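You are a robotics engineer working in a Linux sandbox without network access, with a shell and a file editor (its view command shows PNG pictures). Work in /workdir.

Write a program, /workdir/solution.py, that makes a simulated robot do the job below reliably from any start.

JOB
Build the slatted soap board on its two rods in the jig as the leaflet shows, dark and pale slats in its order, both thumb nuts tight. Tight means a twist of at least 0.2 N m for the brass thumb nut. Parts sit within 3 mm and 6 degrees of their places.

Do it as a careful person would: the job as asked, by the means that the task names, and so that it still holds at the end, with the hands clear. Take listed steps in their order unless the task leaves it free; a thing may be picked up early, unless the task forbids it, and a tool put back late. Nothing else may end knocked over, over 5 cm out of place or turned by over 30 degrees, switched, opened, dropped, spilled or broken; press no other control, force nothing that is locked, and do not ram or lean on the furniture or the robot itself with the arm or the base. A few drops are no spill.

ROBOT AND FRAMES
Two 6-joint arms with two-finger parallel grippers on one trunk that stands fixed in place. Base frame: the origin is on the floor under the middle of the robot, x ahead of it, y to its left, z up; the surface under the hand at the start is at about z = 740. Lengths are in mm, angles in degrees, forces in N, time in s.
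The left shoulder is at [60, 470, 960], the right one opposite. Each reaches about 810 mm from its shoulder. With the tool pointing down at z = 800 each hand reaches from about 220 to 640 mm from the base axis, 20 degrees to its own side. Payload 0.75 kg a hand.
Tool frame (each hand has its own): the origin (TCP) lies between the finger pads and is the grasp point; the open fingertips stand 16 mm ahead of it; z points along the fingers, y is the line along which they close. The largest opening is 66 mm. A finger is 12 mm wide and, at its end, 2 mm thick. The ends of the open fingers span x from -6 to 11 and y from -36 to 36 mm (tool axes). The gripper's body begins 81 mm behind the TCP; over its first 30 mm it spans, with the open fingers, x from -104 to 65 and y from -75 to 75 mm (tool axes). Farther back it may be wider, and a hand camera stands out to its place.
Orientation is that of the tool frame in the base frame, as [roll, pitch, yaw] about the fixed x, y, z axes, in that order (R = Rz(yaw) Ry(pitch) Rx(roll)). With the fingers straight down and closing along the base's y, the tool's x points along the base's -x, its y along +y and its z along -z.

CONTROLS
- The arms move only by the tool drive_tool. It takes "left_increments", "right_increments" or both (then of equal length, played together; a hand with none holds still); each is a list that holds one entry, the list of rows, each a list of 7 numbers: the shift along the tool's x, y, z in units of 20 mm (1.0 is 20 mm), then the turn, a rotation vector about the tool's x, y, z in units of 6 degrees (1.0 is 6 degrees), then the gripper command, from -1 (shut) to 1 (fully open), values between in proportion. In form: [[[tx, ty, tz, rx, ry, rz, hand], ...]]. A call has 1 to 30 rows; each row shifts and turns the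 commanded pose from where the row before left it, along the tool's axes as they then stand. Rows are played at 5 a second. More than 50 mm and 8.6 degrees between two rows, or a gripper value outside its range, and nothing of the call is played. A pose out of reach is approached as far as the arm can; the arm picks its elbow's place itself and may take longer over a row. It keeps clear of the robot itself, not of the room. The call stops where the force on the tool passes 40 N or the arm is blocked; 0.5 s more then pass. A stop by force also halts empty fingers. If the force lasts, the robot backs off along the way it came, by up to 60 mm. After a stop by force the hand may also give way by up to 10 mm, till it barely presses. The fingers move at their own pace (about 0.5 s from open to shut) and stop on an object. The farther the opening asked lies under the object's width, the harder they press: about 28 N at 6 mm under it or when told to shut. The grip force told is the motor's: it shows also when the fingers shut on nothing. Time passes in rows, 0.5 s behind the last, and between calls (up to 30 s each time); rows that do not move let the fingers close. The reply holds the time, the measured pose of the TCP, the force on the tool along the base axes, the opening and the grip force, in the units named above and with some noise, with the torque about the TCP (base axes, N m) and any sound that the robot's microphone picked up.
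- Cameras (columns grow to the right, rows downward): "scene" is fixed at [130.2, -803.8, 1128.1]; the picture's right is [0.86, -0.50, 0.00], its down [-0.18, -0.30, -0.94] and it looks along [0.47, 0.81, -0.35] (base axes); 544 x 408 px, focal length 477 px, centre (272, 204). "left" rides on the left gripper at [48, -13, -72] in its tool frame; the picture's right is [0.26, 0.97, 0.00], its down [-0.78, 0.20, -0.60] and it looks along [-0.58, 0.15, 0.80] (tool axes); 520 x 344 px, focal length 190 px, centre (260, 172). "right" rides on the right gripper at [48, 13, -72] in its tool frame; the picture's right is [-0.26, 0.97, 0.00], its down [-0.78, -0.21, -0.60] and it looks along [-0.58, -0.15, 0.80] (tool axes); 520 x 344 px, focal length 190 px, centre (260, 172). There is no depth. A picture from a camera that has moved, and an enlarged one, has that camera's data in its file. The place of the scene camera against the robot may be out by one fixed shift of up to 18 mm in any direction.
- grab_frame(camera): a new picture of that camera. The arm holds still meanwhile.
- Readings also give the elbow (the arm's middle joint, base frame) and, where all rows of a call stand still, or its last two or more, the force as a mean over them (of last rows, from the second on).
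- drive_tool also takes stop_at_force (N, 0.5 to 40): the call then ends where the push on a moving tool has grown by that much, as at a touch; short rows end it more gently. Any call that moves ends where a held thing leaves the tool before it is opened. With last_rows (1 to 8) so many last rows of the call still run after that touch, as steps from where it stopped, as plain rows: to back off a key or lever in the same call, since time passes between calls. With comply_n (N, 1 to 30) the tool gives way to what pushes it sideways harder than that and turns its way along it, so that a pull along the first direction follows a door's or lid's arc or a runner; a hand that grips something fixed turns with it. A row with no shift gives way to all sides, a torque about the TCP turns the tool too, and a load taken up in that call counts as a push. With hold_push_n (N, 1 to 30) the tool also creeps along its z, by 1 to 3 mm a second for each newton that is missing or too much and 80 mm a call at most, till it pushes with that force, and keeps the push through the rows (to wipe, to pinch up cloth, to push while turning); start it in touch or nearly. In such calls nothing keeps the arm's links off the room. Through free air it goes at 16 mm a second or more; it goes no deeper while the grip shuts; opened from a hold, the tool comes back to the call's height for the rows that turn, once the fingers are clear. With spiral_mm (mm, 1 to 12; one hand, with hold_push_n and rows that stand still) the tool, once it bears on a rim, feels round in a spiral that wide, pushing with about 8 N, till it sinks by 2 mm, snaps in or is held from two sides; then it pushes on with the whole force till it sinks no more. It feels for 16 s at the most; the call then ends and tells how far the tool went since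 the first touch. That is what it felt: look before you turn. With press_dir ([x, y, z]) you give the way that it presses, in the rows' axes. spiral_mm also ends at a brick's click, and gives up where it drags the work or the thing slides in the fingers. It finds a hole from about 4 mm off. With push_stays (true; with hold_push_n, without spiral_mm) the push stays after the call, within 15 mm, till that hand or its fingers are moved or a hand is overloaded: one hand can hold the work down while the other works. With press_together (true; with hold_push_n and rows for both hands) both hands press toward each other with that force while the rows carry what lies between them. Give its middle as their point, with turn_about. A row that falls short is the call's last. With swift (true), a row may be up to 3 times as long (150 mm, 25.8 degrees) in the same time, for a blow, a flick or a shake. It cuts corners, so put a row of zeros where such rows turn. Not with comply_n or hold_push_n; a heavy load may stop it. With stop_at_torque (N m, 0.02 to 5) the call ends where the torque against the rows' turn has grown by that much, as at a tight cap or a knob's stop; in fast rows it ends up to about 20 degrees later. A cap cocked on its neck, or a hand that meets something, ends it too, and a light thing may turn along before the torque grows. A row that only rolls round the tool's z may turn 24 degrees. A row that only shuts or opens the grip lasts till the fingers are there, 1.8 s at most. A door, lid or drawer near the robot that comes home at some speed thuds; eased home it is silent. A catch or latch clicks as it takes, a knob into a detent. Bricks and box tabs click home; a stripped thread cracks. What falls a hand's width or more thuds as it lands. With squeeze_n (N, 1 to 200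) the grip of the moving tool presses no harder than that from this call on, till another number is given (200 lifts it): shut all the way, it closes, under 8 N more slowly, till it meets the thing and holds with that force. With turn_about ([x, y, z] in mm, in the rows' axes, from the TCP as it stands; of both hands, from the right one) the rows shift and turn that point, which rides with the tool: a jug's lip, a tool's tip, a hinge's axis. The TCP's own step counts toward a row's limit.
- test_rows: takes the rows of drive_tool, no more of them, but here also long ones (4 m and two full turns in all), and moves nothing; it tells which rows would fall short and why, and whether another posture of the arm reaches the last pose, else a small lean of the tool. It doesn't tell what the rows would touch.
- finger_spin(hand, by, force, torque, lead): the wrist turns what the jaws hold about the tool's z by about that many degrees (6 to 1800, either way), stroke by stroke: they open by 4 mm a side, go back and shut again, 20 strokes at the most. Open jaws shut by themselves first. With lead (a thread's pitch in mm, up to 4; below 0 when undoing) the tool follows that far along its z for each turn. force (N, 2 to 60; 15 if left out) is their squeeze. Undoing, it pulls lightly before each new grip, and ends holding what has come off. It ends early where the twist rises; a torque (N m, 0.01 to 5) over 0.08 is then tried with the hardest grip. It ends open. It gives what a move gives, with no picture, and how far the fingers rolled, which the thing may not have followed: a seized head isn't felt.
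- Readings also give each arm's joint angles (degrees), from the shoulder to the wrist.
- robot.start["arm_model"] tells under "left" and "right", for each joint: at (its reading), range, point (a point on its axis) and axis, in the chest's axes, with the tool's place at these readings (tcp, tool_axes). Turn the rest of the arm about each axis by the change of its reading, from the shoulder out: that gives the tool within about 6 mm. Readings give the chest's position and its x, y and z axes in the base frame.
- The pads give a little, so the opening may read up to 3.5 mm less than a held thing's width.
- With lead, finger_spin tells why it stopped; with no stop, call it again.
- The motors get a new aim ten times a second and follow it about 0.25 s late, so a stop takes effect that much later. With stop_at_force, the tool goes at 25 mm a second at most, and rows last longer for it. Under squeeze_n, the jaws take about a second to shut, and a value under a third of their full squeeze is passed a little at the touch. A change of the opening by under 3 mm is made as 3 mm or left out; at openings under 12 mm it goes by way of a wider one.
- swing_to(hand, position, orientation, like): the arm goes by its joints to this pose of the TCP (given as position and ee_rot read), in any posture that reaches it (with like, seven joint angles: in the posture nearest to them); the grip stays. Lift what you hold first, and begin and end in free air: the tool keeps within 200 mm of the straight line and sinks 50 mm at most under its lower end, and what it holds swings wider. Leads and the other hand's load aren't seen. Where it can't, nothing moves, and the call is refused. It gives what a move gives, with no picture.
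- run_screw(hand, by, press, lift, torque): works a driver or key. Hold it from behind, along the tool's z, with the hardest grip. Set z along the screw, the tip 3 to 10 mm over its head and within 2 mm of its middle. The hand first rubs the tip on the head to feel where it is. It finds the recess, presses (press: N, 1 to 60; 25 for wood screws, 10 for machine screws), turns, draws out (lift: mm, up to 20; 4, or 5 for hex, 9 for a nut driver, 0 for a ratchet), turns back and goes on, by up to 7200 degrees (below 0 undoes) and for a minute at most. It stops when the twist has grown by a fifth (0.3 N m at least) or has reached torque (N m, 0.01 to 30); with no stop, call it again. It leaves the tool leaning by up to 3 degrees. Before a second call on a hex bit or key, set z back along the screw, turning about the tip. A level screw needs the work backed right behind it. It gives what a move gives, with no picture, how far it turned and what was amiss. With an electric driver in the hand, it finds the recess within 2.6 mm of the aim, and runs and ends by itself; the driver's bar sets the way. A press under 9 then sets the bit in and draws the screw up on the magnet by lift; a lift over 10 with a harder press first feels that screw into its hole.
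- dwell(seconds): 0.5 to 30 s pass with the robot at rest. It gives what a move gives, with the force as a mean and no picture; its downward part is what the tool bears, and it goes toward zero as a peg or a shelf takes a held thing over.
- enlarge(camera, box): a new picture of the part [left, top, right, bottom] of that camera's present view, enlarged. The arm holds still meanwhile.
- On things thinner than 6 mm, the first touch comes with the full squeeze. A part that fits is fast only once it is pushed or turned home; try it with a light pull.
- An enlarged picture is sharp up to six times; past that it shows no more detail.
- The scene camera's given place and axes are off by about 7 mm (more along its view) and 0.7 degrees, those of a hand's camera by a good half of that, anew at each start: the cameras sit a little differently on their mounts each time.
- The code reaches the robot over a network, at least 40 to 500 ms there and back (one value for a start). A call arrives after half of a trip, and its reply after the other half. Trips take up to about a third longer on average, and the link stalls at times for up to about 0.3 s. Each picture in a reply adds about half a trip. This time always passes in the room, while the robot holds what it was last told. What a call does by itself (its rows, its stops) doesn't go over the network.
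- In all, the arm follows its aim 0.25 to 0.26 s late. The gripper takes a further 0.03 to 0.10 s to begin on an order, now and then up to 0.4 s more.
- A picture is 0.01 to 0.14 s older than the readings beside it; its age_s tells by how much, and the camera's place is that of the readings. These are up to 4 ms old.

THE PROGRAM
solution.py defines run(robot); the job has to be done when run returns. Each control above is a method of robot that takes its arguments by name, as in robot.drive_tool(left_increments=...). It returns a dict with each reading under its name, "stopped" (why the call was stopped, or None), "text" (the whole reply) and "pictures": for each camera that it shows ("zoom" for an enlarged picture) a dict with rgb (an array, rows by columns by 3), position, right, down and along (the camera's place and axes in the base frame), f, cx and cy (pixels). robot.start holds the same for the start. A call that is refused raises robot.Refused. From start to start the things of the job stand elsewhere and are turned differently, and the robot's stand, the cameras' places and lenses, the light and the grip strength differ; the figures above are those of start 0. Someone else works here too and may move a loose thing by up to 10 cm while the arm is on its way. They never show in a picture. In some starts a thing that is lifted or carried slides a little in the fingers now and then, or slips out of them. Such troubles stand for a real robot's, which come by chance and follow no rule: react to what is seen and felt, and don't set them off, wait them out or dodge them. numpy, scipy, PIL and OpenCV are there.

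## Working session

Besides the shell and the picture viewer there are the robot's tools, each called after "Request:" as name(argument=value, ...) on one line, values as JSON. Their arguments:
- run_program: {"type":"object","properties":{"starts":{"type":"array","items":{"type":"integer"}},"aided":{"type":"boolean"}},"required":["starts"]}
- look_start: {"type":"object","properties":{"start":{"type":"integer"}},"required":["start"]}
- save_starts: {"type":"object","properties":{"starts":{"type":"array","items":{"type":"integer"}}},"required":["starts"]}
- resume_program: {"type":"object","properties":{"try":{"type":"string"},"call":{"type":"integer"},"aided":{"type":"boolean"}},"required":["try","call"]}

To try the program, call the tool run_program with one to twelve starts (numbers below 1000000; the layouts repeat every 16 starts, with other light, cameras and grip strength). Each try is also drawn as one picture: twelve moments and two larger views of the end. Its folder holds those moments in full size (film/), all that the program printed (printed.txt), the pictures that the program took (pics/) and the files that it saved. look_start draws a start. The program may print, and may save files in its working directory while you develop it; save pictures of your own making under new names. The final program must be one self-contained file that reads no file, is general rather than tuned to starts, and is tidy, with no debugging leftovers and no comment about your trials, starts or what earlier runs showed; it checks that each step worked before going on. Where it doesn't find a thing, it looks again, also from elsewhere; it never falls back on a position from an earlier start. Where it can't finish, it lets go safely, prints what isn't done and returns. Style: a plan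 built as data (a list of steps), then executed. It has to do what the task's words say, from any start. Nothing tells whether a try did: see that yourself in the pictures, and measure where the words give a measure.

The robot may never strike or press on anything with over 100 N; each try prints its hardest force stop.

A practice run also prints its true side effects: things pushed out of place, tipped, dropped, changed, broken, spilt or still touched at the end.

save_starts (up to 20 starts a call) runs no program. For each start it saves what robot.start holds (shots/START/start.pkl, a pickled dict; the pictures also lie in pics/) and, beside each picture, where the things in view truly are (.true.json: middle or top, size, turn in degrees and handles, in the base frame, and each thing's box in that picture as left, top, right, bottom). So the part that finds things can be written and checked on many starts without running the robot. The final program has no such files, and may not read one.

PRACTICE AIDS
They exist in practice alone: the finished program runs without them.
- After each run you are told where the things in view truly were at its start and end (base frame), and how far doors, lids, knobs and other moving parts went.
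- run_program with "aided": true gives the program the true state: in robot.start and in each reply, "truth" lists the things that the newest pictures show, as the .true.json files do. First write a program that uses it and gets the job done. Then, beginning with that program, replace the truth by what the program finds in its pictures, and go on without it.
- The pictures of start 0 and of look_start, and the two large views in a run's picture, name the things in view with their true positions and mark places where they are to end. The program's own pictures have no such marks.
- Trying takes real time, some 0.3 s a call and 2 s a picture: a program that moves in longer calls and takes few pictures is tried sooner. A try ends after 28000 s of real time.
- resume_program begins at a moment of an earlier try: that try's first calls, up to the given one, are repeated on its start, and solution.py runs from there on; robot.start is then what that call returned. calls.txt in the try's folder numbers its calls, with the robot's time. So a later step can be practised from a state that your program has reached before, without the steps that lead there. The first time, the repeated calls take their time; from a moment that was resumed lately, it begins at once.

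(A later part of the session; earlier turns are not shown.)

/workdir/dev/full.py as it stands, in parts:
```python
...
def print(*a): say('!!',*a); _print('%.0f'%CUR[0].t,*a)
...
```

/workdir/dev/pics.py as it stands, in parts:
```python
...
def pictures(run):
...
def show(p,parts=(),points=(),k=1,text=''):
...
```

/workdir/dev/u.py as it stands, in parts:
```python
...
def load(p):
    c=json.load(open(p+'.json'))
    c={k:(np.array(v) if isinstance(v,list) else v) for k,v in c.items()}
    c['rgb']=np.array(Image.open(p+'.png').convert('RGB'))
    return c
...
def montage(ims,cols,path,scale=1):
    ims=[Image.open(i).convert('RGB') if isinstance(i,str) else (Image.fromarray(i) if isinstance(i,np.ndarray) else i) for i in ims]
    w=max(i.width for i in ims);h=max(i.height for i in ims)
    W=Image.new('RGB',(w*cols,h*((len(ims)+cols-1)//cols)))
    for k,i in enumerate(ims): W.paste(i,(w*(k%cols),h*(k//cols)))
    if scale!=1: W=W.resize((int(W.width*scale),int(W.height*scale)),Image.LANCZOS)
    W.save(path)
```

```bash
cd /workdir/runs; grep -v "^CK" 016_start0/log.txt | head -100 | cut -c1-200
```

```text
0 #0 STEP 0 find the parts
32 #17 survey [5, 1, 2, 11] [('sld', -30, 239, 757), ('sld', -30, 185, 757), ('sld', 44, 448, 749), ('slp', -30, 347, 757), ('slp', -30, 293, 757), ('ha', -107, -28, 749), ('nu', -187, -308, 755), ('n
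32 #17 STEP 1 move aside what the stack would shut in
32 #17 take spacer right [ 38. -83. 753.] tilt -2 cost 8.9
47 #21   close fit spacer 0.43 [ 38.4 -83.3 753.2] lean 0
47 #21 !! move aside what the stack would shut in: the spacer is not where it was
77 #37 survey [5, 1, 2, 10] [('slp', -30, 347, 757), ('sld', 44, 448, 749), ('sld', -30, 239, 757), ('slp', -30, 293, 758), ('sld', -30, 185, 757), ('ha', -107, -27, 748), ('nu', -187, -308, 754), ('n
77 #37 STEP 2 put a spacer on the right rod at 771 mm
77 #37 take spacer right [ -27. -190.  753.] tilt 38 cost 0.3
87 #40   close fit spacer 0.90 [ -27.3 -190.5  753.2] lean 0
92 #42   settle 2 [-1.  -0.2 -0.4]
94 #43   held 18.9 [-0.4 -0.  -0.1]
99 #46   pin right [ 0.2 -0.9]
99 #46   grip spacer 0.95 [-0.2  0.   1. ] [-0.   0.2 -0. ] holes [[-21.4, 11.1, 10.5]]
105 #49   settle 3 [ 0.3 -0.8 -0.5]
107 #51   grip spacer 0.95 [-0.  -0.   0.1] [-0.   0.2  0. ] holes [[1.6, 0.6, -6.2]]
113 #56   rests spacer True 0.85 [[0.4, -0.1, 0.8]]
113 #56 STEP 3 put a spacer on the left rod at 771 mm
113 #56 take spacer right [100. -28. 754.] tilt 38 cost 0.3
120 #59   close fit spacer 0.90 [100.  -28.2 752.9] lean 1
125 #61   settle 2 [-0.7  0.3  0.5]
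126 #62   held 18.9 [-0.   0.2 -0.9]
131 #65   pin right [ 0.6 -0.5]
131 #65   grip spacer 0.97 [0.5 0.  1.9] [-0.6 -0.4 -0. ] holes [[-20.6, -1.5, 15.6]]
136 #68   settle 3 [0.4 0.8 0.3]
138 #70   grip spacer 1.00 [ 0.  -0.   0.1] [ 0.1 -0.2  0. ] holes [[1.0, -0.5, -6.6]]
145 #75   rests spacer True 0.82 [[-0.3, -0.1, 0.7]]
145 #75 STEP 4 put a pale slat on both rods at 785 mm
145 #75 take slat left [-30. 293. 758.] tilt 40 cost 0.5
154 #79   close fit slat 1.00 [-30.1 293.2 757. ] lean 0
158 #81   settle 2 [-1.1  0.3 -0.3]
159 #82   held 23.0 [-0.2  0.1 -0.6]
168 #86   pin left [-0.4 -0.7]
168 #88   pin right [ 0.  -0.6]
168 #88   grip slat 1.00 [-0.6 -0.7  0. ] [ 0.   0.1 -0.3] holes [[-22.1, 14.4, 11.7], [-22.7, 14.4, 11.0]]
171 #89   settle 1 [-0.1  0.3  0.6]
173 #92   grip slat 1.00 [-0.1  0.3 -0.3] [0.1 0.2 0.1] holes [[0.6, 0.1, -8.4], [1.6, 0.4, 2.9]]
177 #94   settle 2 [-0.5 -0.8  1.8]
179 #97   grip slat 0.93 [0.2 0.2 1. ] [-0.2 -0.8  0.2] holes [[-0.2, -1.0, -7.2], [-0.2, -1.0, -4.8]]
186 #104   rests slat False 0.38 [[3.0, 4.2, 9.8], [-0.1, 4.4, 1.7]]
192 #110   rests slat False 0.40 [[0.3, -0.3, -0.2], [0.3, -0.3, 0.8]]
192 #110 !! put a pale slat on both rods at 785 mm: the slat has not come to its place
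219 #125 survey [6, 1, 2, 7] [('sld', -30, 239, 757), ('slp', -30, 347, 757), ('sld', -30, 185, 757), ('sld', 19, 447, 750), ('slp', -245, -209, 743), ('slp', -243, 127, 746), ('ha', -107, -27, 748), 
219 #125 take slat left [-30. 347. 757.] tilt 40 cost 0.5
228 #129   close fit slat 1.00 [-30.1 346.9 757.2] lean 0
232 #131   settle 2 [-0.1  1.  -0.3]
233 #132   held 23.0 [-0.2 -0.1 -0.3]
243 #136   pin left [0.2 0.5]
243 #138   pin right [-0.4  0.4]
243 #138   grip slat 1.00 [-0.7 -0.7  0.3] [ 0.6  0.1 -0.3] holes [[-23.0, 11.6, 12.2], [-23.9, 11.6, 12.1]]
248 #139   settle 1 [ 0.8 -0.2 -0. ]
250 #142   grip slat 1.00 [ 0.  -0.  -0.1] [ 0.1  0.1 -0. ] holes [[2.6, -1.0, -0.3], [3.9, -0.5, 13.4]]
253 #144   settle 1 [ 0.7  0.4 -1.1]
255 #147   grip slat 0.98 [-0.1  0.2  0.1] [0.3 0.  0.1] holes [[1.8, -0.3, -3.5], [2.4, 0.1, 8.9]]
260 #150   settle 3 [-0.6  0.6 -3.3]
262 #153   grip slat 0.98 [-0.2  0.3  4.3] [ 0.3 -2.2  0.1] holes [[0.9, -0.3, -7.3], [1.6, -0.2, -0.0]]
270 #157   settle 3 [-1.4 -0.5 -0.2]
272 #160   grip slat 0.93 [ 0.1 -0.1 -0.1] [-0.  -0.  -0.1] holes [[0.9, 0.1, -5.2], [1.6, 0.1, -4.8]]
278 #167   rests slat False 0.89 [[-0.4, 0.1, 17.8], [-1.3, 0.1, 13.0]]
284 #173   rests slat False 0.88 [[0.2, -0.0, 15.4], [-0.7, 0.1, 8.9]]
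284 #173 !! put a pale slat on both rods at 785 mm: the slat has not come to its place
313 #188 survey [3, 1, 2, 8] [('sld', -30, 239, 757), ('sld', -30, 185, 757), ('sld', 43, 448, 749), ('ha', -107, -28, 749), ('nu', -187, -308, 755), ('nu', -30, -298, 755), ('sp', 123, -245, 753), ('
313 #188 !! put a pale slat on both rods at 785 mm: no slat is to be had
337 #203 survey [3, 1, 2, 8] [('sld', 43, 448, 749), ('sld', -30, 239, 757), ('sld', -30, 185, 757), ('ha', -107, -27, 749), ('nu', -30, -298, 755), ('nu', -187, -308, 754), ('sp', 119, -140, 753), ('
337 #203 !! put a pale slat on both rods at 785 mm: no slat is to be had
362 #218 survey [4, 1, 2, 8] [('sld', -30, 239, 757), ('sld', -30, 185, 757), ('sld', 11, 447, 750), ('slp', -243, 136, 746), ('ha', -107, -27, 749), ('nu', -187, -308, 755), ('nu', -30, -298, 755), (
362 #218 !! put a pale slat on both rods at 785 mm: no slat is to be had
387 #233 survey [3, 1, 2, 8] [('sld', -30, 239, 757), ('sld', -30, 185, 757), ('sld', 43, 448, 749), ('ha', -107, -27, 748), ('nu', -30, -298, 755), ('nu', -187, -308, 755), ('sp', -114, -308, 753), (
387 #233 !! put a pale slat on both rods at 785 mm: no slat is to be had
412 #248 survey [3, 1, 2, 8] [('sld', 43, 448, 749), ('sld', -30, 239, 757), ('sld', -30, 185, 757), ('ha', -107, -27, 748), ('nu', -30, -298, 755), ('nu', -187, -308, 755), ('sp', 119, -140, 754), ('
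412 #248 !! put a pale slat on both rods at 785 mm: no slat is to be had
418 #249 !! Not done: put a pale slat on both rods at 785 mm; put a spacer on the right rod at 799 mm; put a spacer on the left rod at 799 mm; put a dark slat on both rods at 813 mm; put a spacer on t
418 #249 !! call 154 heard: thud
```

```bash
cd /workdir/dev; cat pics.py u.py tdet.py; ls ../runs/016_start3/pics | head -40; head -24 ../runs/016_start3/calls.txt | cut -c1-150
```

```text
from S import *
import u,pickle,glob,os
np.set_printoptions(precision=2,suppress=True,linewidth=170)
def pictures(run):
    BAND,PICS=pickle.load(open(f'{run}/band.pkl','rb')); out=[]
    fs=[f[:-4] for f in sorted(glob.glob(f'{run}/pics/*.png')) if 'scene' not in f and not os.path.basename(f).startswith('000_')]
    PICS=[d for d in PICS if d['n']>0]
    for d,f in zip(PICS[::-1],fs[::-1]):
        n=d['n']; f=[f]
        p=Picture(u.load(f[0]),d['hand'],d['gains']); p.camera=d['camera']; p.tool=d['tool']; p.d=d; p.n=n
        for side in (-1,1):
            for k in range(3): p.hidden|=p.outline(carry(p.tool,finger_corners(d['opening'],side,[k,k+1])),2+5*k)
        out.append(p)
    return out[::-1]
def show(p,parts=(),points=(),k=1,text=''):
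    im=cv2.resize(np.clip(p.rgb,0,255).astype(np.uint8),None,fx=k,fy=k,interpolation=cv2.INTER_CUBIC)
    for part in parts:
        e=p.visible(edges_in(part.frame,part.own_edges(carry(inverse(part.frame),p.camera[:3,3]),p.f)))
        e=e[p.local(e[:,:3])[:,2]>15]
        if not len(e): continue
        off=edge_offsets(p,e,np.full(len(e),2*np.sqrt(max(p.f/200,1))))
        for x,o in zip(p.project(e[:,:3]),off): cv2.circle(im,tuple(int(v) for v in (x*k-.5)*16),16,(0,255,0) if abs(o)<1.2*np.sqrt(max(p.f/200,1)) else (255,0,0),-1,cv2.LINE_AA,4)
    for x in points:
        if x is not None: cv2.circle(im,tuple(int(v) for v in (p.project(x)*k-.5)*16),32,(255,0,255),-1,cv2.LINE_AA,4)
    cv2.putText(im,f'{p.n} {text}',(4,16),0,.5,(255,255,0),1)
    return im
import json, numpy as np
from PIL import Image
def load(p):
    c=json.load(open(p+'.json'))
    c={k:(np.array(v) if isinstance(v,list) else v) for k,v in c.items()}
    c['rgb']=np.array(Image.open(p+'.png').convert('RGB'))
    return c
def ray(c,u,v):
    d=c['along']+c['right']*(u-c['cx'])/c['f']+c['down']*(v-c['cy'])/c['f']
    return d/np.linalg.norm(d)
def onz(c,u,v,z):
    d=ray(c,u,v); return c['position']+d*(z-c['position'][2])/d[2]
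def proj(c,P):
    d=np.asarray(P,float)-c['position']
    return np.stack([c['cx']+c['f']*(d@c['right'])/(d@c['along']),c['cy']+c['f']*(d@c['down'])/(d@c['along'])],-1)
def montage(ims,cols,path,scale=1):
    ims=[Image.open(i).convert('RGB') if isinstance(i,str) else (Image.fromarray(i) if isinstance(i,np.ndarray) else i) for i in ims]
    w=max(i.width for i in ims);h=max(i.height for i in ims)
    W=Image.new('RGB',(w*cols,h*((len(ims)+cols-1)//cols)))
    for k,i in enumerate(ims): W.paste(i,(w*(k%cols),h*(k//cols)))
    if scale!=1: W=W.resize((int(W.width*scale),int(W.height*scale)),Image.LANCZOS)
    W.save(path)
from tcal import *
import ov
FIXED=[(pose([0,0,755]),np.array([28,110,7.])),(pose([0,0,757]),np.array([20,142.3,9.]))]+[(pose([0,y,840]),np.array([3,3,75.])) for y in (-95,95)]
def report(s,parts,T=None):
    off=np.r_[np.add([528,-100],SHIFT[s%16]),0]; T=T or ov.truth(s); n={}; used=set()
    for p in parts:
        t=min(T,key=lambda t:np.linalg.norm(t['centre']-off-p.centre)); e=p.centre-(t['centre']-off)+[0,0,15*(p.kind=='handle')]; tl=angle_between(p.frame[:3,2],Z); tl=min(tl,180-tl)
        n[p.kind]=n.get(p.kind,0)+1
        if np.linalg.norm(e)<25: used.add(id(t))
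        if (np.linalg.norm(e)>3 or abs(tl-t['tilt'])>8 or p.shade not in t['name']) and not (p.kind=='nut' and tl<5): print('  ',p.kind,p.shade,p.centre.round(),'tilt %.0f'%tl,'| err',e.round(1) if np.linalg.norm(e)<25 else None,t['name'][:9],t['tilt'])
    print('  ',n,'missed',[(t['name'],(t['centre']-off).tolist(),t['tilt']) for t in T if id(t) not in used])
if __name__=='__main__':
  ims=[]
  for s in (0,6,8,11):
    st=pickle.load(open(f'../shots/{s}/start.pkl','rb')); c=Calibration(st); P=[]
    fs=[f[:-4] for f in sorted(glob.glob(f'../runs/005_start{s}/pics/*.png')) if 'scene' not in f]; fs[:2]=fs[1::-1]
    for f in fs:
        h='left' if 'left' in f else 'right'; p=Picture(u.load(f),h,c.gains[h]); q=backward(h,p.told@inverse(c.lens[h]),np.array([0,0,0,0,90,0.]))
        if q[4]<5 or abs(q[3])>120: print('odd',q)
        c.absorb(p,q,66.,marks,lambda p:0); P.append(p)
    print(s,[round(float(p.counts[:,0].sum()/p.counts[:,1].sum()),2) for p in P])
    t=time.time(); parts=find_parts(P[2:],FIXED); print(time.time()-t); report(s,parts)
000_left.json
000_left.png
000_right.json
000_right.png
000_scene.json
000_scene.png
008_left.json
008_left.png
010_left.json
010_left.png
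013_left.json
013_left.png
015_right.json
015_right.png
017_right.json
017_right.png
020_right.json
020_right.png
022_right.json
022_right.png
025_right.json
025_right.png
027_left.json
027_left.png
030_left.json
030_left.png
032_left.json
032_left.png
036_right.json
036_right.png
039_right.json
039_right.png
043_right.json
043_right.png
046_right.json
046_right.png
050_right.json
050_right.png
055_left.json
055_left.png
1 1.1 s swing_to
2 6.7 s drive_tool
3 7.7 s swing_to
4 14.4 s drive_tool
5 15.3 s drive_tool
6 15.4 s grab_frame
7 17.9 s drive_tool
8 18.1 s grab_frame
9 20.5 s drive_tool
10 20.7 s grab_frame
11 23.0 s drive_tool
12 23.1 s grab_frame
13 24.2 s drive_tool
14 24.4 s grab_frame
15 29.6 s drive_tool
16 29.8 s grab_frame
17 31.0 s drive_tool
18 31.2 s grab_frame
19 37.0 s drive_tool
20 37.2 s grab_frame
21 39.7 s drive_tool
22 39.9 s grab_frame
23 42.3 s drive_tool
24 42.5 s grab_frame
```

```bash
cd /workdir/dev; cat > st.py <<'EOF'
import sys,pickle,numpy as np
np.set_printoptions(precision=1,suppress=True,linewidth=200)
B,P=pickle.load(open(f'/workdir/runs/{sys.argv[1]}/band.pkl','rb'))
a,b=(int(sys.argv[2]),int(sys.argv[3])) if len(sys.argv)>2 else (0,9999)
for p in P:
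    if a<=p['n']<=b:
        s=p['state']; o=4+24*(p['hand']=='right')
        print(p['n'],p['hand'][0],s[:4],s[o:o+6],s[o+12:o+18],s[o+18:o+24],' '.join('%d/%d'%tuple(c) for c in p['counts']))
EOF
python3 st.py 016_start3 0 45
```

```text
0 r [471.4 -49.7  -0.   -0. ] [-0.2  0.3 -0.5  0.3  2.7  1. ] [-0.  0. -0.  0.  0.  0.] [ 2.3  3.3  1.4 -0.2  0.2  0.4] 162/169 109/109 76/77 102/104
0 l [475.8 -49.6  -0.   -0.1] [-0.9 -0.3 -0.2 -0.2 -1.2 -1. ] [-0. -0. -0. -0. -0. -0.] [ 6.  -1.9 -3.   0.1  0.  -0.2] 222/275 80/80 64/65 93/104
6 l [479.  -50.1  -0.1  -0.2] [-0.7 -0.6  0.4  0.2 -2.  -0.6] [ 0.  -0.   0.   0.1 -0.   0. ] [ 5.7 -1.9 -3.3  0.1  0.2 -0.2] 178/188 96/96 98/98 83/104
8 l [482.6 -52.9  -0.1  -0.3] [-0.7 -0.1 -0.3  0.3 -2.  -0.5] [-0. -0.  0. -0. -0.  0.] [ 5.8 -1.9 -3.4  0.1  0.2 -0.2] 156/191 130/130 56/95 103/104
10 l [482.7 -52.9  -0.1  -0.3] [-0.7 -0.1 -0.3  0.4 -2.  -0.4] [-0.   0.   0.   0.  -0.1  0. ] [ 5.8 -1.9 -3.4  0.1  0.2 -0.2] 129/176 41/41 17/17 81/104
12 r [479.9 -54.6  -0.   -0.6] [-1.   0.6 -0.6  0.2  2.3  0.9] [ 0.   0.   0.   0.1 -0.   0.1] [ 1.9  3.4  1.2 -0.2  0.5  0.4] 150/159 41/41 25/26 103/104
14 r [479.6 -54.7   0.   -0.6] [-0.9  0.5 -0.5  0.1  2.2  0.9] [ 0.   0.   0.   0.1 -0.   0.1] [ 1.8  3.5  1.2 -0.1  0.5  0.4] 154/157 41/41 26/27 104/104
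16 r [479.3 -54.8   0.   -0.6] [-0.9  0.4 -0.4  0.1  2.1  1. ] [ 0.  0.  0.  0. -0.  0.] [ 1.8  3.5  1.2 -0.1  0.5  0.4] 70/70 0/0 0/0 104/104
18 r [479.2 -54.8   0.   -0.6] [-0.9  0.4 -0.4  0.1  2.1  1. ] [ 0.  0.  0.  0. -0.  0.] [ 1.9  3.5  1.2 -0.1  0.5  0.4] 80/80 0/0 0/0 104/104
20 r [479.2 -54.8   0.   -0.6] [-0.9  0.4 -0.4  0.2  2.1  1. ] [ 0.  0.  0.  0. -0.  0.] [ 1.9  3.5  1.2 -0.1  0.5  0.5] 0/0 0/0 0/0 80/104
22 l [479.2 -54.9   0.1  -0.6] [-1.  -0.2 -0.2  0.3 -2.  -0.4] [-0.   0.   0.   0.  -0.1 -0. ] [ 5.8 -1.9 -3.4  0.1  0.2 -0.2] 167/167 107/107 94/94 94/104
24 l [479.5 -55.5   0.   -0.7] [-1.  -0.1 -0.3  0.3 -2.  -0.4] [-0. -0.  0. -0. -0.  0.] [ 5.8 -1.9 -3.5  0.1  0.2 -0.2] 139/139 126/126 70/96 94/104
26 l [479.5 -55.6   0.   -0.7] [-1.  -0.1 -0.3  0.4 -2.  -0.4] [ 0.   0.   0.   0.  -0.1  0. ] [ 5.8 -1.9 -3.5  0.1  0.2 -0.2] 109/109 36/36 35/35 84/104
29 r [479.4 -55.6   0.1  -0.7] [-1.   0.4 -0.4  0.2  2.1  0.9] [ 0.  0.  0.  0. -0.  0.] [ 1.9  3.6  1.2 -0.1  0.5  0.5] 0/0 0/0 0/0 104/104
32 r [479.4 -55.6   0.1  -0.7] [-1.   0.4 -0.4  0.2  2.1  0.9] [ 0.  0.  0.  0. -0.  0.] [ 1.9  3.6  1.2 -0.1  0.5  0.5] 0/0 0/0 0/0 104/104
35 r [478.6 -56.2   0.   -0.8] [-1.1  0.1 -0.2  0.2  2.1  0.9] [-0.  -0.   0.  -0.1  0.  -0. ] [ 2.   3.6  1.2 -0.1  0.4  0.5] 204/204 36/36 29/29 102/104
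37 r [478.6 -56.2   0.   -0.8] [-1.1  0.1 -0.2  0.2  2.1  0.9] [-0. -0.  0. -0.  0. -0.] [ 2.   3.6  1.2 -0.1  0.4  0.5] 34/34 0/0 0/0 103/104
40 r [478.6 -56.2   0.   -0.8] [-1.1  0.1 -0.2  0.2  2.1  0.9] [-0. -0.  0. -0.  0. -0.] [ 2.   3.6  1.2 -0.1  0.4  0.5] 0/0 0/0 0/0 100/104
44 l [478.6 -56.3   0.   -0.8] [-1.1 -0.1 -0.3  0.3 -2.  -0.4] [ 0.  0.  0.  0. -0. -0.] [ 5.8 -1.9 -3.5  0.1  0.2 -0.2] 193/194 84/84 95/95 100/104
```

```bash
cd /workdir/dev; python3 - <<'EOF'
import u,glob
r='../runs/016_start3/pics/'
u.montage([r+n+'.png' for n in('015_right','017_right','020_right','022_right','025_right','039_right')],2,'m.png')
EOF
python3 - <<'EOF'
import pickle,numpy as np
np.set_printoptions(precision=1,suppress=True,linewidth=200)
L,_=pickle.load(open('/workdir/runs/016_start3/log.pkl','rb'))
for n in (13,15,17,19): print(n,L[n-1][2]['text'][:700]); print()
EOF
```

```text
13 time_s: 24.2
left_position: [384.8, 382.8, 949.9]
left_ee_rot: [178.9, -36.0, 14.6]
left_contact_force: [3.1, -3.1, -0.2]
left_wrist_torque: [0.27, 0.11, 0.13]
left_opening: 65.9
left_gripper_force: 0.2
left_joint angles: [28.3, -14.8, 0.0, 135.6, 140.4, -37.3, 69.9]
left_elbow: [43.0, 479.0, 1265.0]
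right_position: [481.6, -361.3, 1048.7]
right_ee_rot: [-171.9, -63.7, 5.9]
right_contact_force: [-7.1, -2.8, -0.2]
right_wrist_torque: [0.03, 0.15, 0.23]
right_opening: 65.9
right_gripper_force: 0.1
right_joint angles: [14.1, -14.0, 0.0, 129.6, 60.4, 0.9, 123.1]
right_elbow: [44.9, -474.1, 1265.0]
right hand out of reach, approached as far as the arm can: row 1 (row 1: the arm can't take that po

15 time_s: 29.6
left_position: [384.8, 382.9, 950.1]
left_ee_rot: [178.8, -36.0, 14.7]
left_contact_force: [2.3, -3.0, -1.8]
left_wrist_torque: [0.2, 0.05, 0.06]
left_opening: 65.9
left_gripper_force: 0.1
left_joint angles: [28.2, -14.9, 0.0, 135.7, 140.4, -37.2, 69.9]
left_elbow: [43.0, 479.0, 1265.0]
right_position: [604.8, -233.5, 1232.1]
right_ee_rot: [-81.8, -77.1, -74.0]
right_contact_force: [14.3, 5.1, 1.3]
right_wrist_torque: [0.02, -0.38, 0.07]
right_opening: 65.9
right_gripper_force: 0.0
right_joint angles: [23.2, 6.9, 0.0, 87.8, 172.9, 6.7, 19.9]
right_elbow: [148.0, -431.9, 1251.0]
right hand out of reach, approached as far as the arm can: row 13 (row 13: joint 4 at its end (1 is at

17 time_s: 31.0
left_position: [384.8, 382.9, 950.1]
left_ee_rot: [178.8, -36.0, 14.7]
left_contact_force: [3.3, -2.0, -0.9]
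left_wrist_torque: [0.17, 0.09, 0.04]
left_opening: 65.9
left_gripper_force: 0.0
left_joint angles: [28.2, -14.9, 0.0, 135.7, 140.4, -37.2, 69.9]
left_elbow: [43.0, 479.0, 1265.0]
right_position: [603.7, -231.0, 1232.4]
right_ee_rot: [-84.6, -76.7, -70.2]
right_contact_force: [-0.4, -1.6, -5.6]
right_wrist_torque: [0.17, -0.19, 0.07]
right_opening: 65.9
right_gripper_force: 0.0
right_joint angles: [23.0, 6.9, 0.0, 87.5, 159.8, 6.0, 33.3]
right_elbow: [148.1, -433.0, 1251.0]
right hand out of reach, approached as far as the arm can: row 1 (row 1: the arm can't take that po

19 time_s: 37.0
left_position: [384.7, 383.0, 950.6]
left_ee_rot: [178.7, -36.1, 14.7]
left_contact_force: [0.6, -0.5, -1.0]
left_wrist_torque: [0.09, 0.11, 0.12]
left_opening: 65.9
left_gripper_force: 0.0
left_joint angles: [28.2, -15.0, 0.0, 135.7, 140.5, -37.2, 69.9]
left_elbow: [42.0, 478.9, 1264.9]
right_position: [600.2, -463.0, 1475.4]
right_ee_rot: [12.8, -29.8, -143.1]
right_contact_force: [-5.9, 1.6, -0.6]
right_wrist_torque: [0.03, -0.05, 0.07]
right_opening: 65.9
right_gripper_force: 0.0
right_joint angles: [-10.0, 42.4, 0.0, 14.3, 140.6, 52.7, 73.7]
right_elbow: [302.0, -512.9, 1141.1]
right hand out of reach, approached as far as the arm can: row 11 (row 11: the arm is stretched; 
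```

View /workdir/dev/m.png

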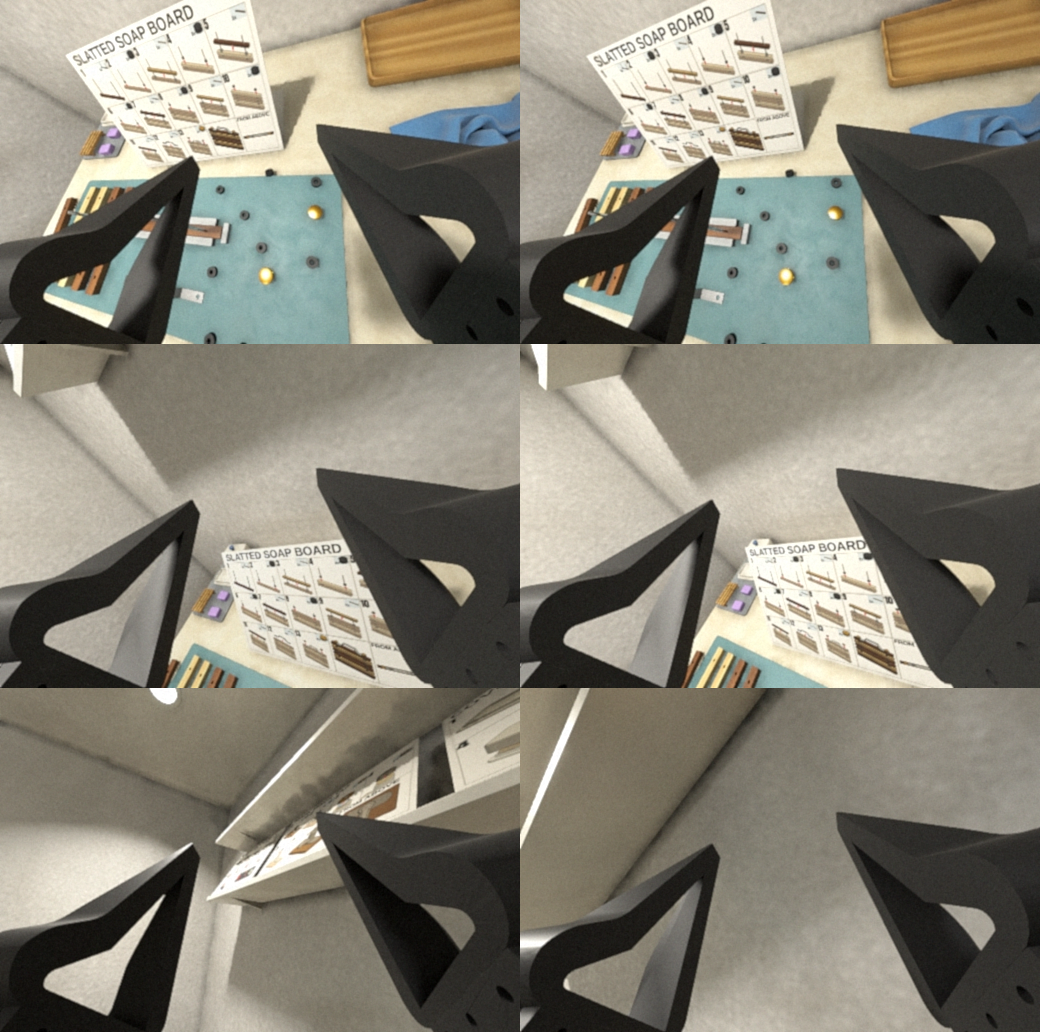

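```bash
cd /workdir/dev; python3 - <<'EOF'
import pickle,numpy as np,glob
np.set_printoptions(precision=1,suppress=True,linewidth=200)
for run in sorted(glob.glob('/workdir/runs/01[0-6]_start*')):
  try: L,_=pickle.load(open(run+'/log.pkl','rb'))
  except: continue
  k=0
  for n,(name,a,r) in enumerate(L):
    ex=[l for l in r['text'].split('\n') if 'reach' in l or 'stopped' in l or 'heard' in l]
    if ex and k<4:
        k+=1
        h='left' if 'left_increments' in a else 'right'
        print(run[-12:],n+1,name,len(a.get(h+'_increments',[[]])[0]),r.get(h+'_joint angles'),ex[0][:330])
L,_=pickle.load(open('/workdir/runs/016_start3/log.pkl','rb'))
for n in (1,2,3,4,11,13): print(n,L[n-1][0],L[n-1][2]['right_joint angles'])
print(pickle.load(open('/workdir/runs/016_start3/start.pkl','rb'))['right_joint angles'])
print(np.array(L[10][1]['right_increments'][0]))
print(L[0][2].keys())
EOF
```

```text
s/016_start0 154 drive_tool 4 [34.5, 49.1, 0.0, 50.0, 38.8, 59.2, 110.5] heard: thud
s/016_start3 11 drive_tool 14 [14.1, -14.1, 0.0, 129.7, 60.5, 0.9, 123.1] right hand out of reach, approached as far as the arm can: row 6 (row 6: the arm can't take that pose from this posture; short by 9.0 mm and 4.0 degrees)
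s/016_start3 13 drive_tool 17 [14.1, -14.0, 0.0, 129.6, 60.4, 0.9, 123.1] right hand out of reach, approached as far as the arm can: row 1 (row 1: the arm can't take that pose from this posture; short by 31.0 mm and 8.0 degrees)
s/016_start3 15 drive_tool 22 [23.2, 6.9, 0.0, 87.8, 172.9, 6.7, 19.9] right hand out of reach, approached as far as the arm can: row 13 (row 13: joint 4 at its end (1 is at the shoulder); short by 24.0 mm and 2.0 degrees)
s/016_start3 17 drive_tool 26 [23.0, 6.9, 0.0, 87.5, 159.8, 6.0, 33.3] right hand out of reach, approached as far as the arm can: row 1 (row 1: the arm can't take that pose from this posture; short by 16.0 mm and 3.0 degrees)
s/016_start5 53 drive_tool 24 [12.4, 1.3, 0.0, 105.6, 80.3, -0.6, 101.3] right hand out of reach, approached as far as the arm can: row 15 (row 15: the arm can't take that pose from this posture; short by 31.0 mm and 4.0 degrees)
s/016_start5 62 drive_tool 20 [41.5, 46.1, 0.0, 15.0, 120.0, -48.4, 65.4] right hand out of reach, approached as far as the arm can: row 5 (row 5: the arm is stretched; short by 27.0 mm and 4.0 degrees)
s/016_start5 64 drive_tool 30 [41.7, 45.8, 0.0, 15.5, 120.1, -48.3, 65.4] right hand out of reach, approached as far as the arm can: row 1 (row 1: the arm is stretched; short by 42.0 mm and 3.0 degrees)
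s/016_start5 65 drive_tool 3 [41.7, 45.8, 0.0, 15.5, 120.1, -48.3, 65.4] right hand out of reach, approached as far as the arm can: row 3 (row 3: the arm is stretched; short by 6.0 mm and 0.0 degrees)
1 swing_to [39.5, 2.6, 0.0, 85.9, -0.1, 92.4, 39.3]
2 drive_tool [-2.7, -21.2, 0.0, 132.8, 18.3, 32.9, 149.2]
3 swing_to [-2.7, -21.2, 0.0, 132.8, 18.3, 32.9, 149.1]
4 drive_tool [-2.7, -21.2, 0.0, 132.9, 18.3, 32.8, 149.1]
11 drive_tool [14.1, -14.1, 0.0, 129.7, 60.5, 0.9, 123.1]
13 drive_tool [14.1, -14.0, 0.0, 129.6, 60.4, 0.9, 123.1]
[39.5, 2.6, 0.0, 85.9, 0.0, 92.3, 39.3]
[[ 0.8 -0.6  0.2  0.3  0.6 -0.1  1. ]
 [ 1.5 -1.   0.3  0.4  1.2 -0.   1. ]
 [ 1.5 -0.8  0.4  0.1  1.2  0.1  1. ]
 [ 1.1 -0.5  0.5 -0.2  0.9  0.3  1. ]
 [ 0.5 -0.3  0.5 -0.5  0.5  0.3  1. ]
 [-0.2 -0.2  0.4 -0.7 -0.1  0.3  1. ]
 [-0.8 -0.2  0.2 -0.7 -0.6  0.3  1. ]
 [-1.4 -0.4  0.1 -0.6 -1.1  0.1  1. ]
 [-1.6 -0.5 -0.  -0.4 -1.2 -0.1  1. ]
 [-1.6 -0.6 -0.1 -0.2 -1.3 -0.2  1. ]
 [-0.8 -0.3 -0.  -0.  -0.6 -0.1  1. ]
 [ 0.   0.   0.  -0.   0.  -0.   1. ]
 [ 0.   0.   0.  -0.   0.  -0.   1. ]
 [ 0.   0.1 -0.1  0.   0.1  0.   1. ]]
dict_keys(['stopped', 'text', 'time_s', 'left_position', 'left_ee_rot', 'left_contact_force', 'left_wrist_torque', 'left_opening', 'left_gripper_force', 'left_joint angles', 'left_elbow', 'right_position', 'right_ee_rot', 'right_contact_force', 'right_wrist_torque', 'right_opening', 'right_gripper_force', 'right_joint angles', 'right_elbow', 'chest position', 'chest axes'])
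```

```bash
cd /workdir/dev; cat > v.py <<'EOF'
"""v.py run n1 n2 ... : montage of the pictures taken by these calls"""
from pics import *
import sys
P={p.n:p for p in pictures('../runs/'+sys.argv[1])}
ns=[int(a) for a in sys.argv[2:]]
u.montage([show(P[n]) for n in ns if n in P],3 if len(ns)>4 else 2,'m.png')
EOF
sed -n 95,110p ../runs/016_start0/calls.txt | tr '\n' ';'; python3 v.py 016_start0 101 102 103 104 107 108 109 110 21
```

```text
95 178.8 s drive_tool;96 179.1 s enlarge;97 179.4 s enlarge;98 182.3 s drive_tool;99 183.8 s drive_tool;100 185.7 s drive_tool;101 185.9 s grab_frame;102 186.5 s enlarge;103 186.8 s grab_frame;104 187.5 s enlarge;105 190.1 s drive_tool;106 191.6 s drive_tool;107 191.8 s grab_frame;108 192.2 s enlarge;109 192.7 s grab_frame;110 193.4 s enlarge;
```

View /workdir/dev/m.png

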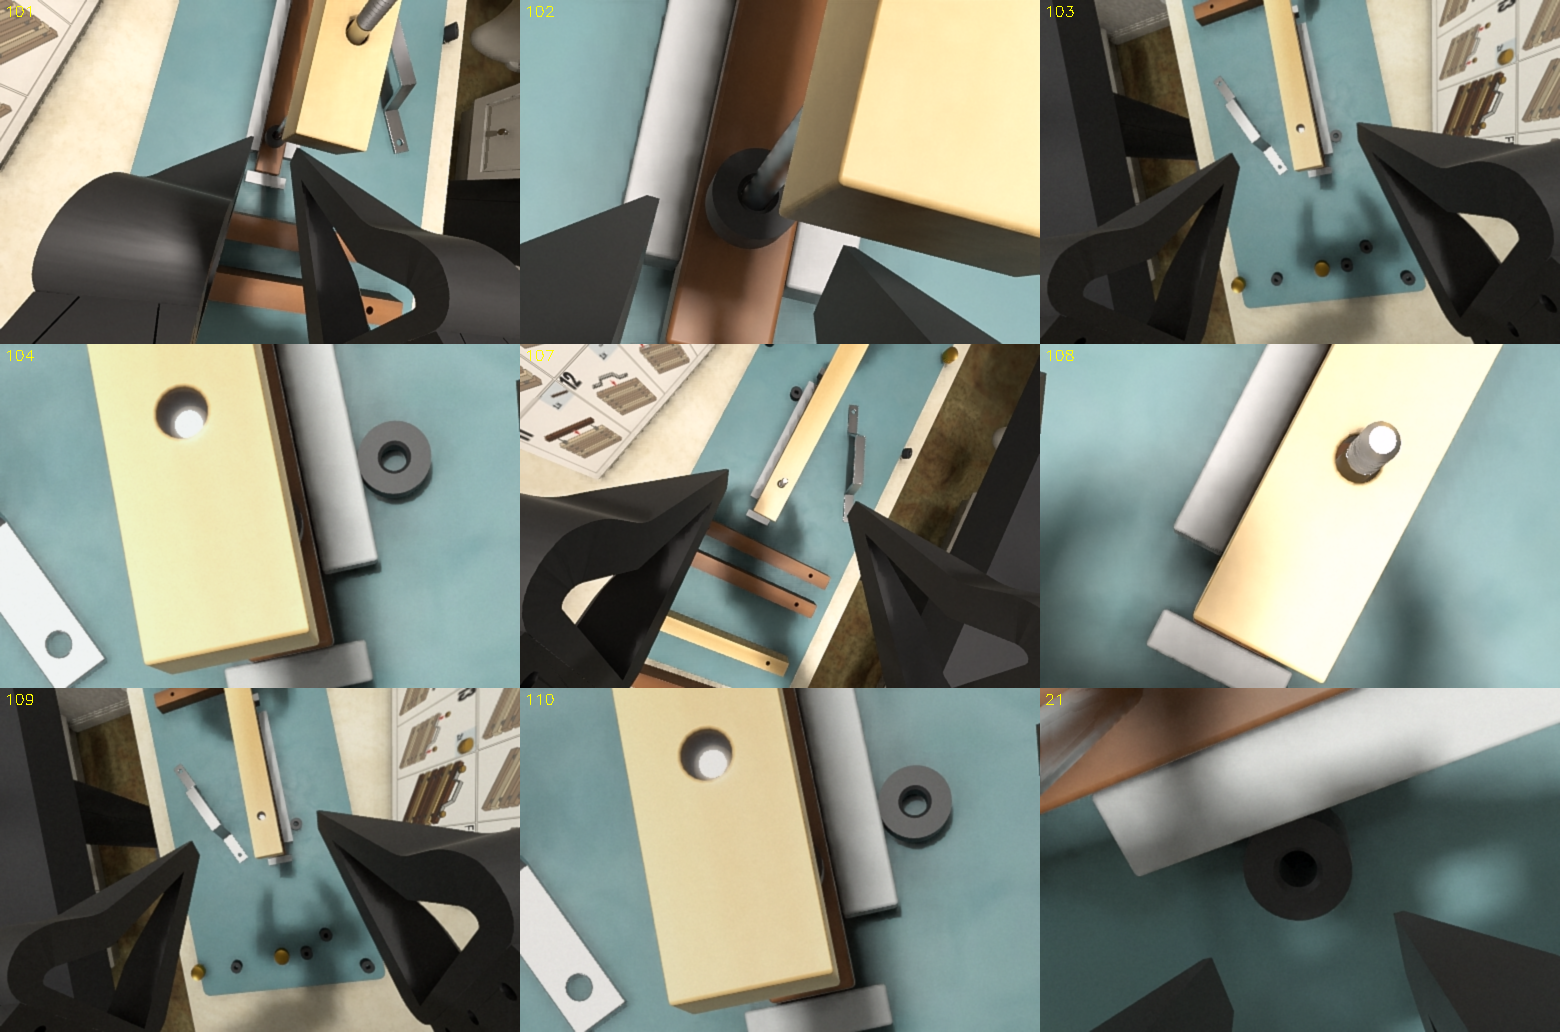

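```bash
cd /workdir/dev; cat > rd.py <<'EOF'
"""rd.py run hand a b : readings"""
import pickle,numpy as np,sys
np.set_printoptions(precision=1,suppress=True,linewidth=200)
L,_=pickle.load(open(f'/workdir/runs/{sys.argv[1]}/log.pkl','rb')); h=sys.argv[2]; o=int(sys.argv[5]) if len(sys.argv)>5 else 0
for n in range(int(sys.argv[3]),int(sys.argv[4])+1):
    name,a,r=L[n-1-o]
    if h+'_position' in r and (h+'_increments' in a or a.get('hand')==h): print(n,name[:5],len(a.get(h+'_increments',[[]])[0]),r[h+'_position'],r[h+'_ee_rot'],'F',r[h+'_contact_force'],'T',r[h+'_wrist_torque'],r[h+'_opening'],r[h+'_gripper_force'],r['stopped'] or '')
EOF
python3 rd.py 016_start0 left 82 100; echo; python3 rd.py 016_start5 left 84 96;  echo; grep -v ^CK ../runs/016_start8/log.txt | grep -A28 "STEP 4" | cut -c1-150; python3 v.py 016_start0 91 92 96 97
```

```text
82 drive 1 [373.8, 196.3, 767.1] [-177.4, -41.7, -2.0] F [1.7, -1.7, -0.1] T [0.07, -0.15, -0.03] 23.0 28.0 
83 drive 21 [505.4, 32.5, 942.1] [-176.7, -40.4, -91.7] F [-8.2, 5.7, -4.1] T [-0.1, -0.15, 0.21] 23.0 28.1 
89 drive 6 [528.0, 19.2, 934.5] [-176.3, -44.2, -92.0] F [-11.5, 6.1, -2.6] T [0.07, -0.28, 0.18] 23.0 28.2 
90 drive 6 [528.4, 18.9, 920.8] [-176.4, -44.2, -91.6] F [11.8, -8.0, -1.0] T [0.23, 0.18, -0.17] 23.0 27.9 
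93 drive 4 [527.7, 19.1, 920.5] [-176.5, -44.1, -91.7] F [-3.2, 1.8, -2.8] T [0.0, 0.0, 0.04] 23.0 28.3 
94 drive 4 [528.5, 18.3, 923.9] [-176.1, -44.3, -92.2] F [7.7, -5.3, -0.3] T [0.26, 0.16, -0.2] 23.0 27.9 
95 drive 7 [527.8, 17.3, 924.2] [-176.7, -40.9, -91.8] F [5.3, -3.9, -0.6] T [0.18, 0.2, -0.15] 23.0 28.2 
98 drive 10 [540.6, 12.4, 830.9] [-172.6, -42.1, -94.1] F [8.0, -3.1, 16.7] T [0.86, 0.38, -0.2] 11.2 27.7 
99 drive 1 [539.7, 12.0, 825.6] [-172.9, -41.9, -94.0] F [-5.6, 3.8, -3.6] T [-0.07, -0.25, 0.18] 22.4 0.1 
100 drive 6 [540.1, 38.7, 863.2] [-172.6, -42.0, -94.1] F [11.6, -5.7, -2.0] T [0.01, 0.24, -0.17] 22.1 0.0 

84 drive 7 [481.3, 15.2, 928.4] [-176.1, -34.0, -98.9] F [9.7, -7.8, 0.2] T [0.16, 0.16, -0.09] 23.5 32.7 
85 drive 4 [480.0, 12.9, 928.9] [-175.9, -33.9, -99.0] F [9.3, -9.0, -0.1] T [0.08, -0.21, 0.1] 23.5 33.2 
86 drive 4 [478.9, 12.6, 930.6] [-175.9, -34.1, -99.6] F [10.5, -7.4, 0.1] T [0.19, 0.2, -0.12] 23.5 33.5 
87 drive 6 [478.2, 13.0, 917.3] [-176.3, -33.9, -98.8] F [1.0, -1.7, -2.3] T [0.02, 0.07, 0.04] 23.5 33.1 
89 drive 4 [478.7, 12.8, 921.5] [-176.1, -34.4, -99.7] F [1.5, 0.5, -0.2] T [0.23, 0.02, -0.07] 23.5 33.1 
90 drive 4 [479.1, 13.1, 919.7] [-176.2, -34.2, -99.5] F [-6.9, 5.6, -3.0] T [-0.07, -0.24, 0.12] 23.5 32.5 
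91 drive 4 [478.1, 13.2, 918.5] [-176.4, -34.1, -99.3] F [-9.9, 7.1, -4.3] T [-0.02, -0.2, 0.12] 23.5 32.6 
92 drive 7 [480.2, 12.7, 922.3] [-176.6, -30.7, -99.0] F [3.5, -3.0, 0.9] T [0.28, 0.13, -0.12] 23.5 33.6 
94 drive 8 [488.0, 6.8, 861.6] [-174.1, -32.8, -99.6] F [4.1, -2.8, 12.3] T [-0.11, -0.08, 0.03] 17.5 32.8 
95 drive 1 [483.5, 7.6, 850.3] [-175.5, -32.2, -99.0] F [6.1, -6.3, -4.6] T [0.17, 0.1, -0.16] 28.5 0.0 
96 drive 6 [481.7, 30.7, 891.4] [-175.8, -31.8, -99.1] F [-1.9, 2.3, -2.2] T [0.02, 0.18, -0.07] 28.5 0.1 

130 #80 STEP 4 put a pale slat on both rods at 785 mm
130 #80 take slat left [-30. 293. 758.] tilt 56 cost 4.3
138 #84   close fit slat 1.00 [-29.9 293.3 757.8] lean 0
141 #85   settle 1 [0.3 0.7 0.1]
142 #86   held 23.1 [0.1 0.3 0.1]
150 #92   pin right [ 0.1 -0.2]
150 #92   grip slat 1.00 [ 0.1 -1.   0. ] [-0.4  0.2 -0.4] holes [[-24.0, 13.2, 8.7], [-25.5, 13.2, 6.7]]
156 #95   settle 3 [ 0.3 -0.3 -0.6]
158 #98   grip slat 1.00 [0.1 0.1 0.4] [ 0.3 -0.2  0. ] holes [[-0.2, 0.1, -12.0], [0.1, 0.4, -0.1]]
160 #99   settle 1 [ 0.9 -0.3 -0. ]
162 #102   grip slat 0.99 [ 0.4 -0.1 -0.1] [-0.1 -0.2 -0. ] holes [[-0.8, 0.4, -12.5], [-0.3, 0.4, -13.3]]
169 #109   rests slat False 0.41 [[2.4, -0.9, -2.0], [0.2, -0.8, -0.5]]
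174 #115   rests slat False 0.23 [[0.7, -0.7, -0.7], [-0.9, -0.7, -0.5]]
174 #115 !! put a pale slat on both rods at 785 mm: the slat has not come to its place
201 #130 survey [4, 1, 2, 8] [('sld', -30, 402, 758), ('slp', -30, 347, 758), ('sld', -30, 239, 757), ('sld', -29, 185, 757), ('ha', -120, 0, 749), ('
201 #130 take slat left [-30. 347. 758.] tilt 52 cost 4.1
210 #134   close fit slat 1.00 [-29.9 347.2 757.8] lean 0
214 #136   settle 2 [-0.4  1.1  0. ]
215 #137   held 23.1 [ 0.2 -0.1 -0. ]
223 #143   pin right [-0.6  0.9]
223 #143   grip slat 1.00 [ 0.7 -0.  -0.1] [-0.6  0.1  0.1] holes [[-23.2, 14.1, 6.2], [-22.8, 14.1, 4.1]]
228 #145   settle 2 [-0.3  0.4 -0.6]
230 #148   grip slat 1.00 [ 0.1 -0.2  0.7] [-0.2 -0.4 -0.1] holes [[-0.6, 0.3, -13.0], [-0.2, 0.6, -0.8]]
232 #149   settle 1 [ 0.2 -0.2 -1.3]
234 #152   grip slat 1.00 [-0.2 -0.   4. ] [-0.1 -1.9 -0. ] holes [[1.0, -0.1, -6.8], [1.5, -0.0, -0.7]]
241 #156   settle 3 [-1.7 -0.3 -0.8]
243 #159   grip slat 1.00 [-0.1 -0.8  3.4] [-0.  -1.6 -0.4] holes [[0.1, -0.1, -6.3], [-0.3, -0.1, -1.1]]
247 #161   settle 1 [-0.7 -0.6 -0.5]
249 #164   grip slat 1.00 [-0.2  0.5  3.7] [-0.  -1.7  0.2] holes [[0.8, -0.8, -6.7], [2.1, -0.7, -0.5]]
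```

View /workdir/dev/m.png

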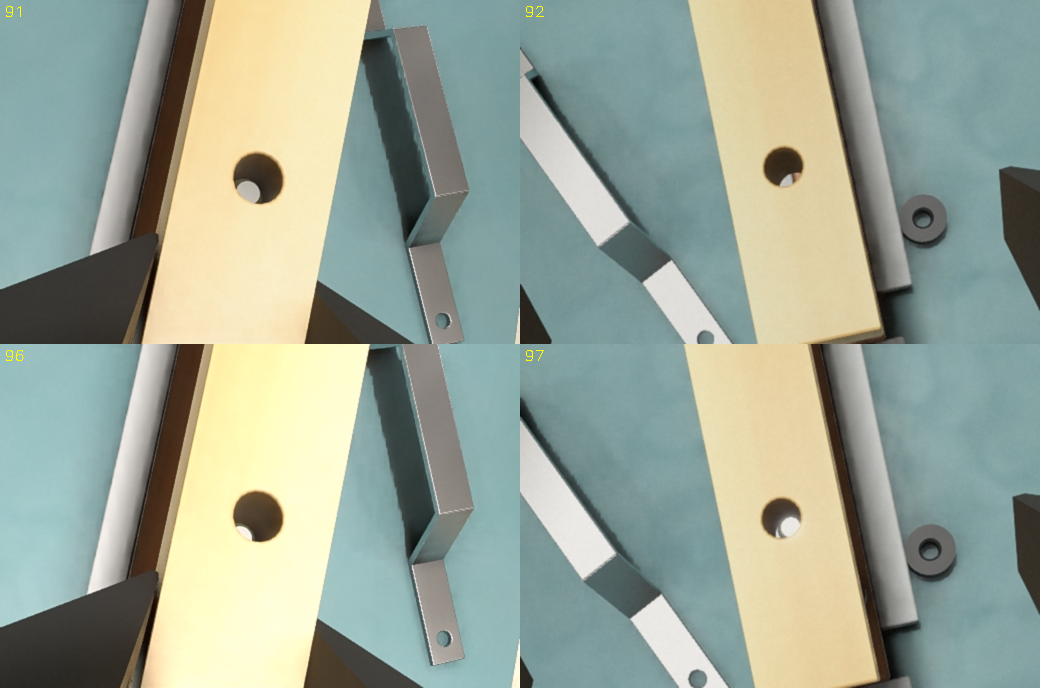

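```bash
cd /workdir/dev; python3 st.py 016_start5 0 18 | cut -c1-200;  python3 v.py 016_start5 5 7 9 13 15 17
```

```text
0 r [ 475.5 -102.2   -0.    -0. ] [-0.1  0.2 -0.3 -1.1  1.8 -0.8] [-0.  0. -0. -0.  0. -0.] [-3.2 -2.1  7.3 -0.  -0.   0.1] 115/122 124/124 104/104 96/104
0 l [480.  -99.6  -0.   -0.2] [-0.2  0.1 -0.1  0.2 -0.8 -8.1] [-0.   0.  -0.   0.  -0.  -0.1] [-3.3  0.5  3.8 -0.1 -0.1 -0.2] 134/157 97/97 61/63 89/104
5 l [481.2 -99.1  -0.1  -0.3] [-0.1 -0.1  0.1  0.4 -1.1 -8. ] [ 0.  -0.  -0.   0.  -0.1 -0.1] [-3.4  0.5  3.6 -0.1  0.1 -0.1] 174/194 34/34 61/61 101/104
7 l [481.1 -99.7  -0.1  -0.3] [-0.2 -0.   0.2  0.5 -1.3 -8.2] [ 0.   0.   0.   0.  -0.2 -0.1] [-3.5  0.5  3.5 -0.1  0.1 -0.1] 77/108 129/129 56/95 99/104
9 l [ 481.3 -100.5   -0.2   -0.3] [-0.2  0.   0.1  0.4 -1.3 -8.2] [ 0.  -0.  -0.  -0.  -0.1 -0.1] [-3.5  0.5  3.5 -0.2  0.1 -0.2] 166/174 82/82 65/65 92/104
11 r [ 479.8 -101.4   -0.1   -0.4] [-0.   1.  -1.  -1.1  2.1 -0.3] [ 0.   0.   0.   0.   0.1 -0. ] [-3.1 -2.   7.4 -0.  -0.2  0.1] 173/186 107/107 101/102 104/104
13 r [ 477.3 -103.3    0.    -0.6] [-0.2  0.5 -0.4 -1.1  2.1 -0.2] [-0.   0.   0.  -0.   0.1  0.1] [-3.1 -2.   7.4 -0.  -0.1  0.2] 130/137 133/133 92/99 86/104
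15 r [ 477.3 -103.5    0.    -0.6] [-0.2  0.4 -0.4 -1.1  2.2 -0.3] [ 0.  0.  0. -0.  0. -0.] [-3.1 -2.   7.4 -0.  -0.2  0.2] 71/134 108/108 98/98 104/104
17 r [ 477.2 -103.8    0.    -0.6] [-0.2  0.4 -0.4 -1.   2.1 -0.4] [-0.   0.  -0.   0.  -0.  -0.1] [-3.1 -1.9  7.4  0.  -0.2  0.2] 193/221 99/99 65/96 98/104
```

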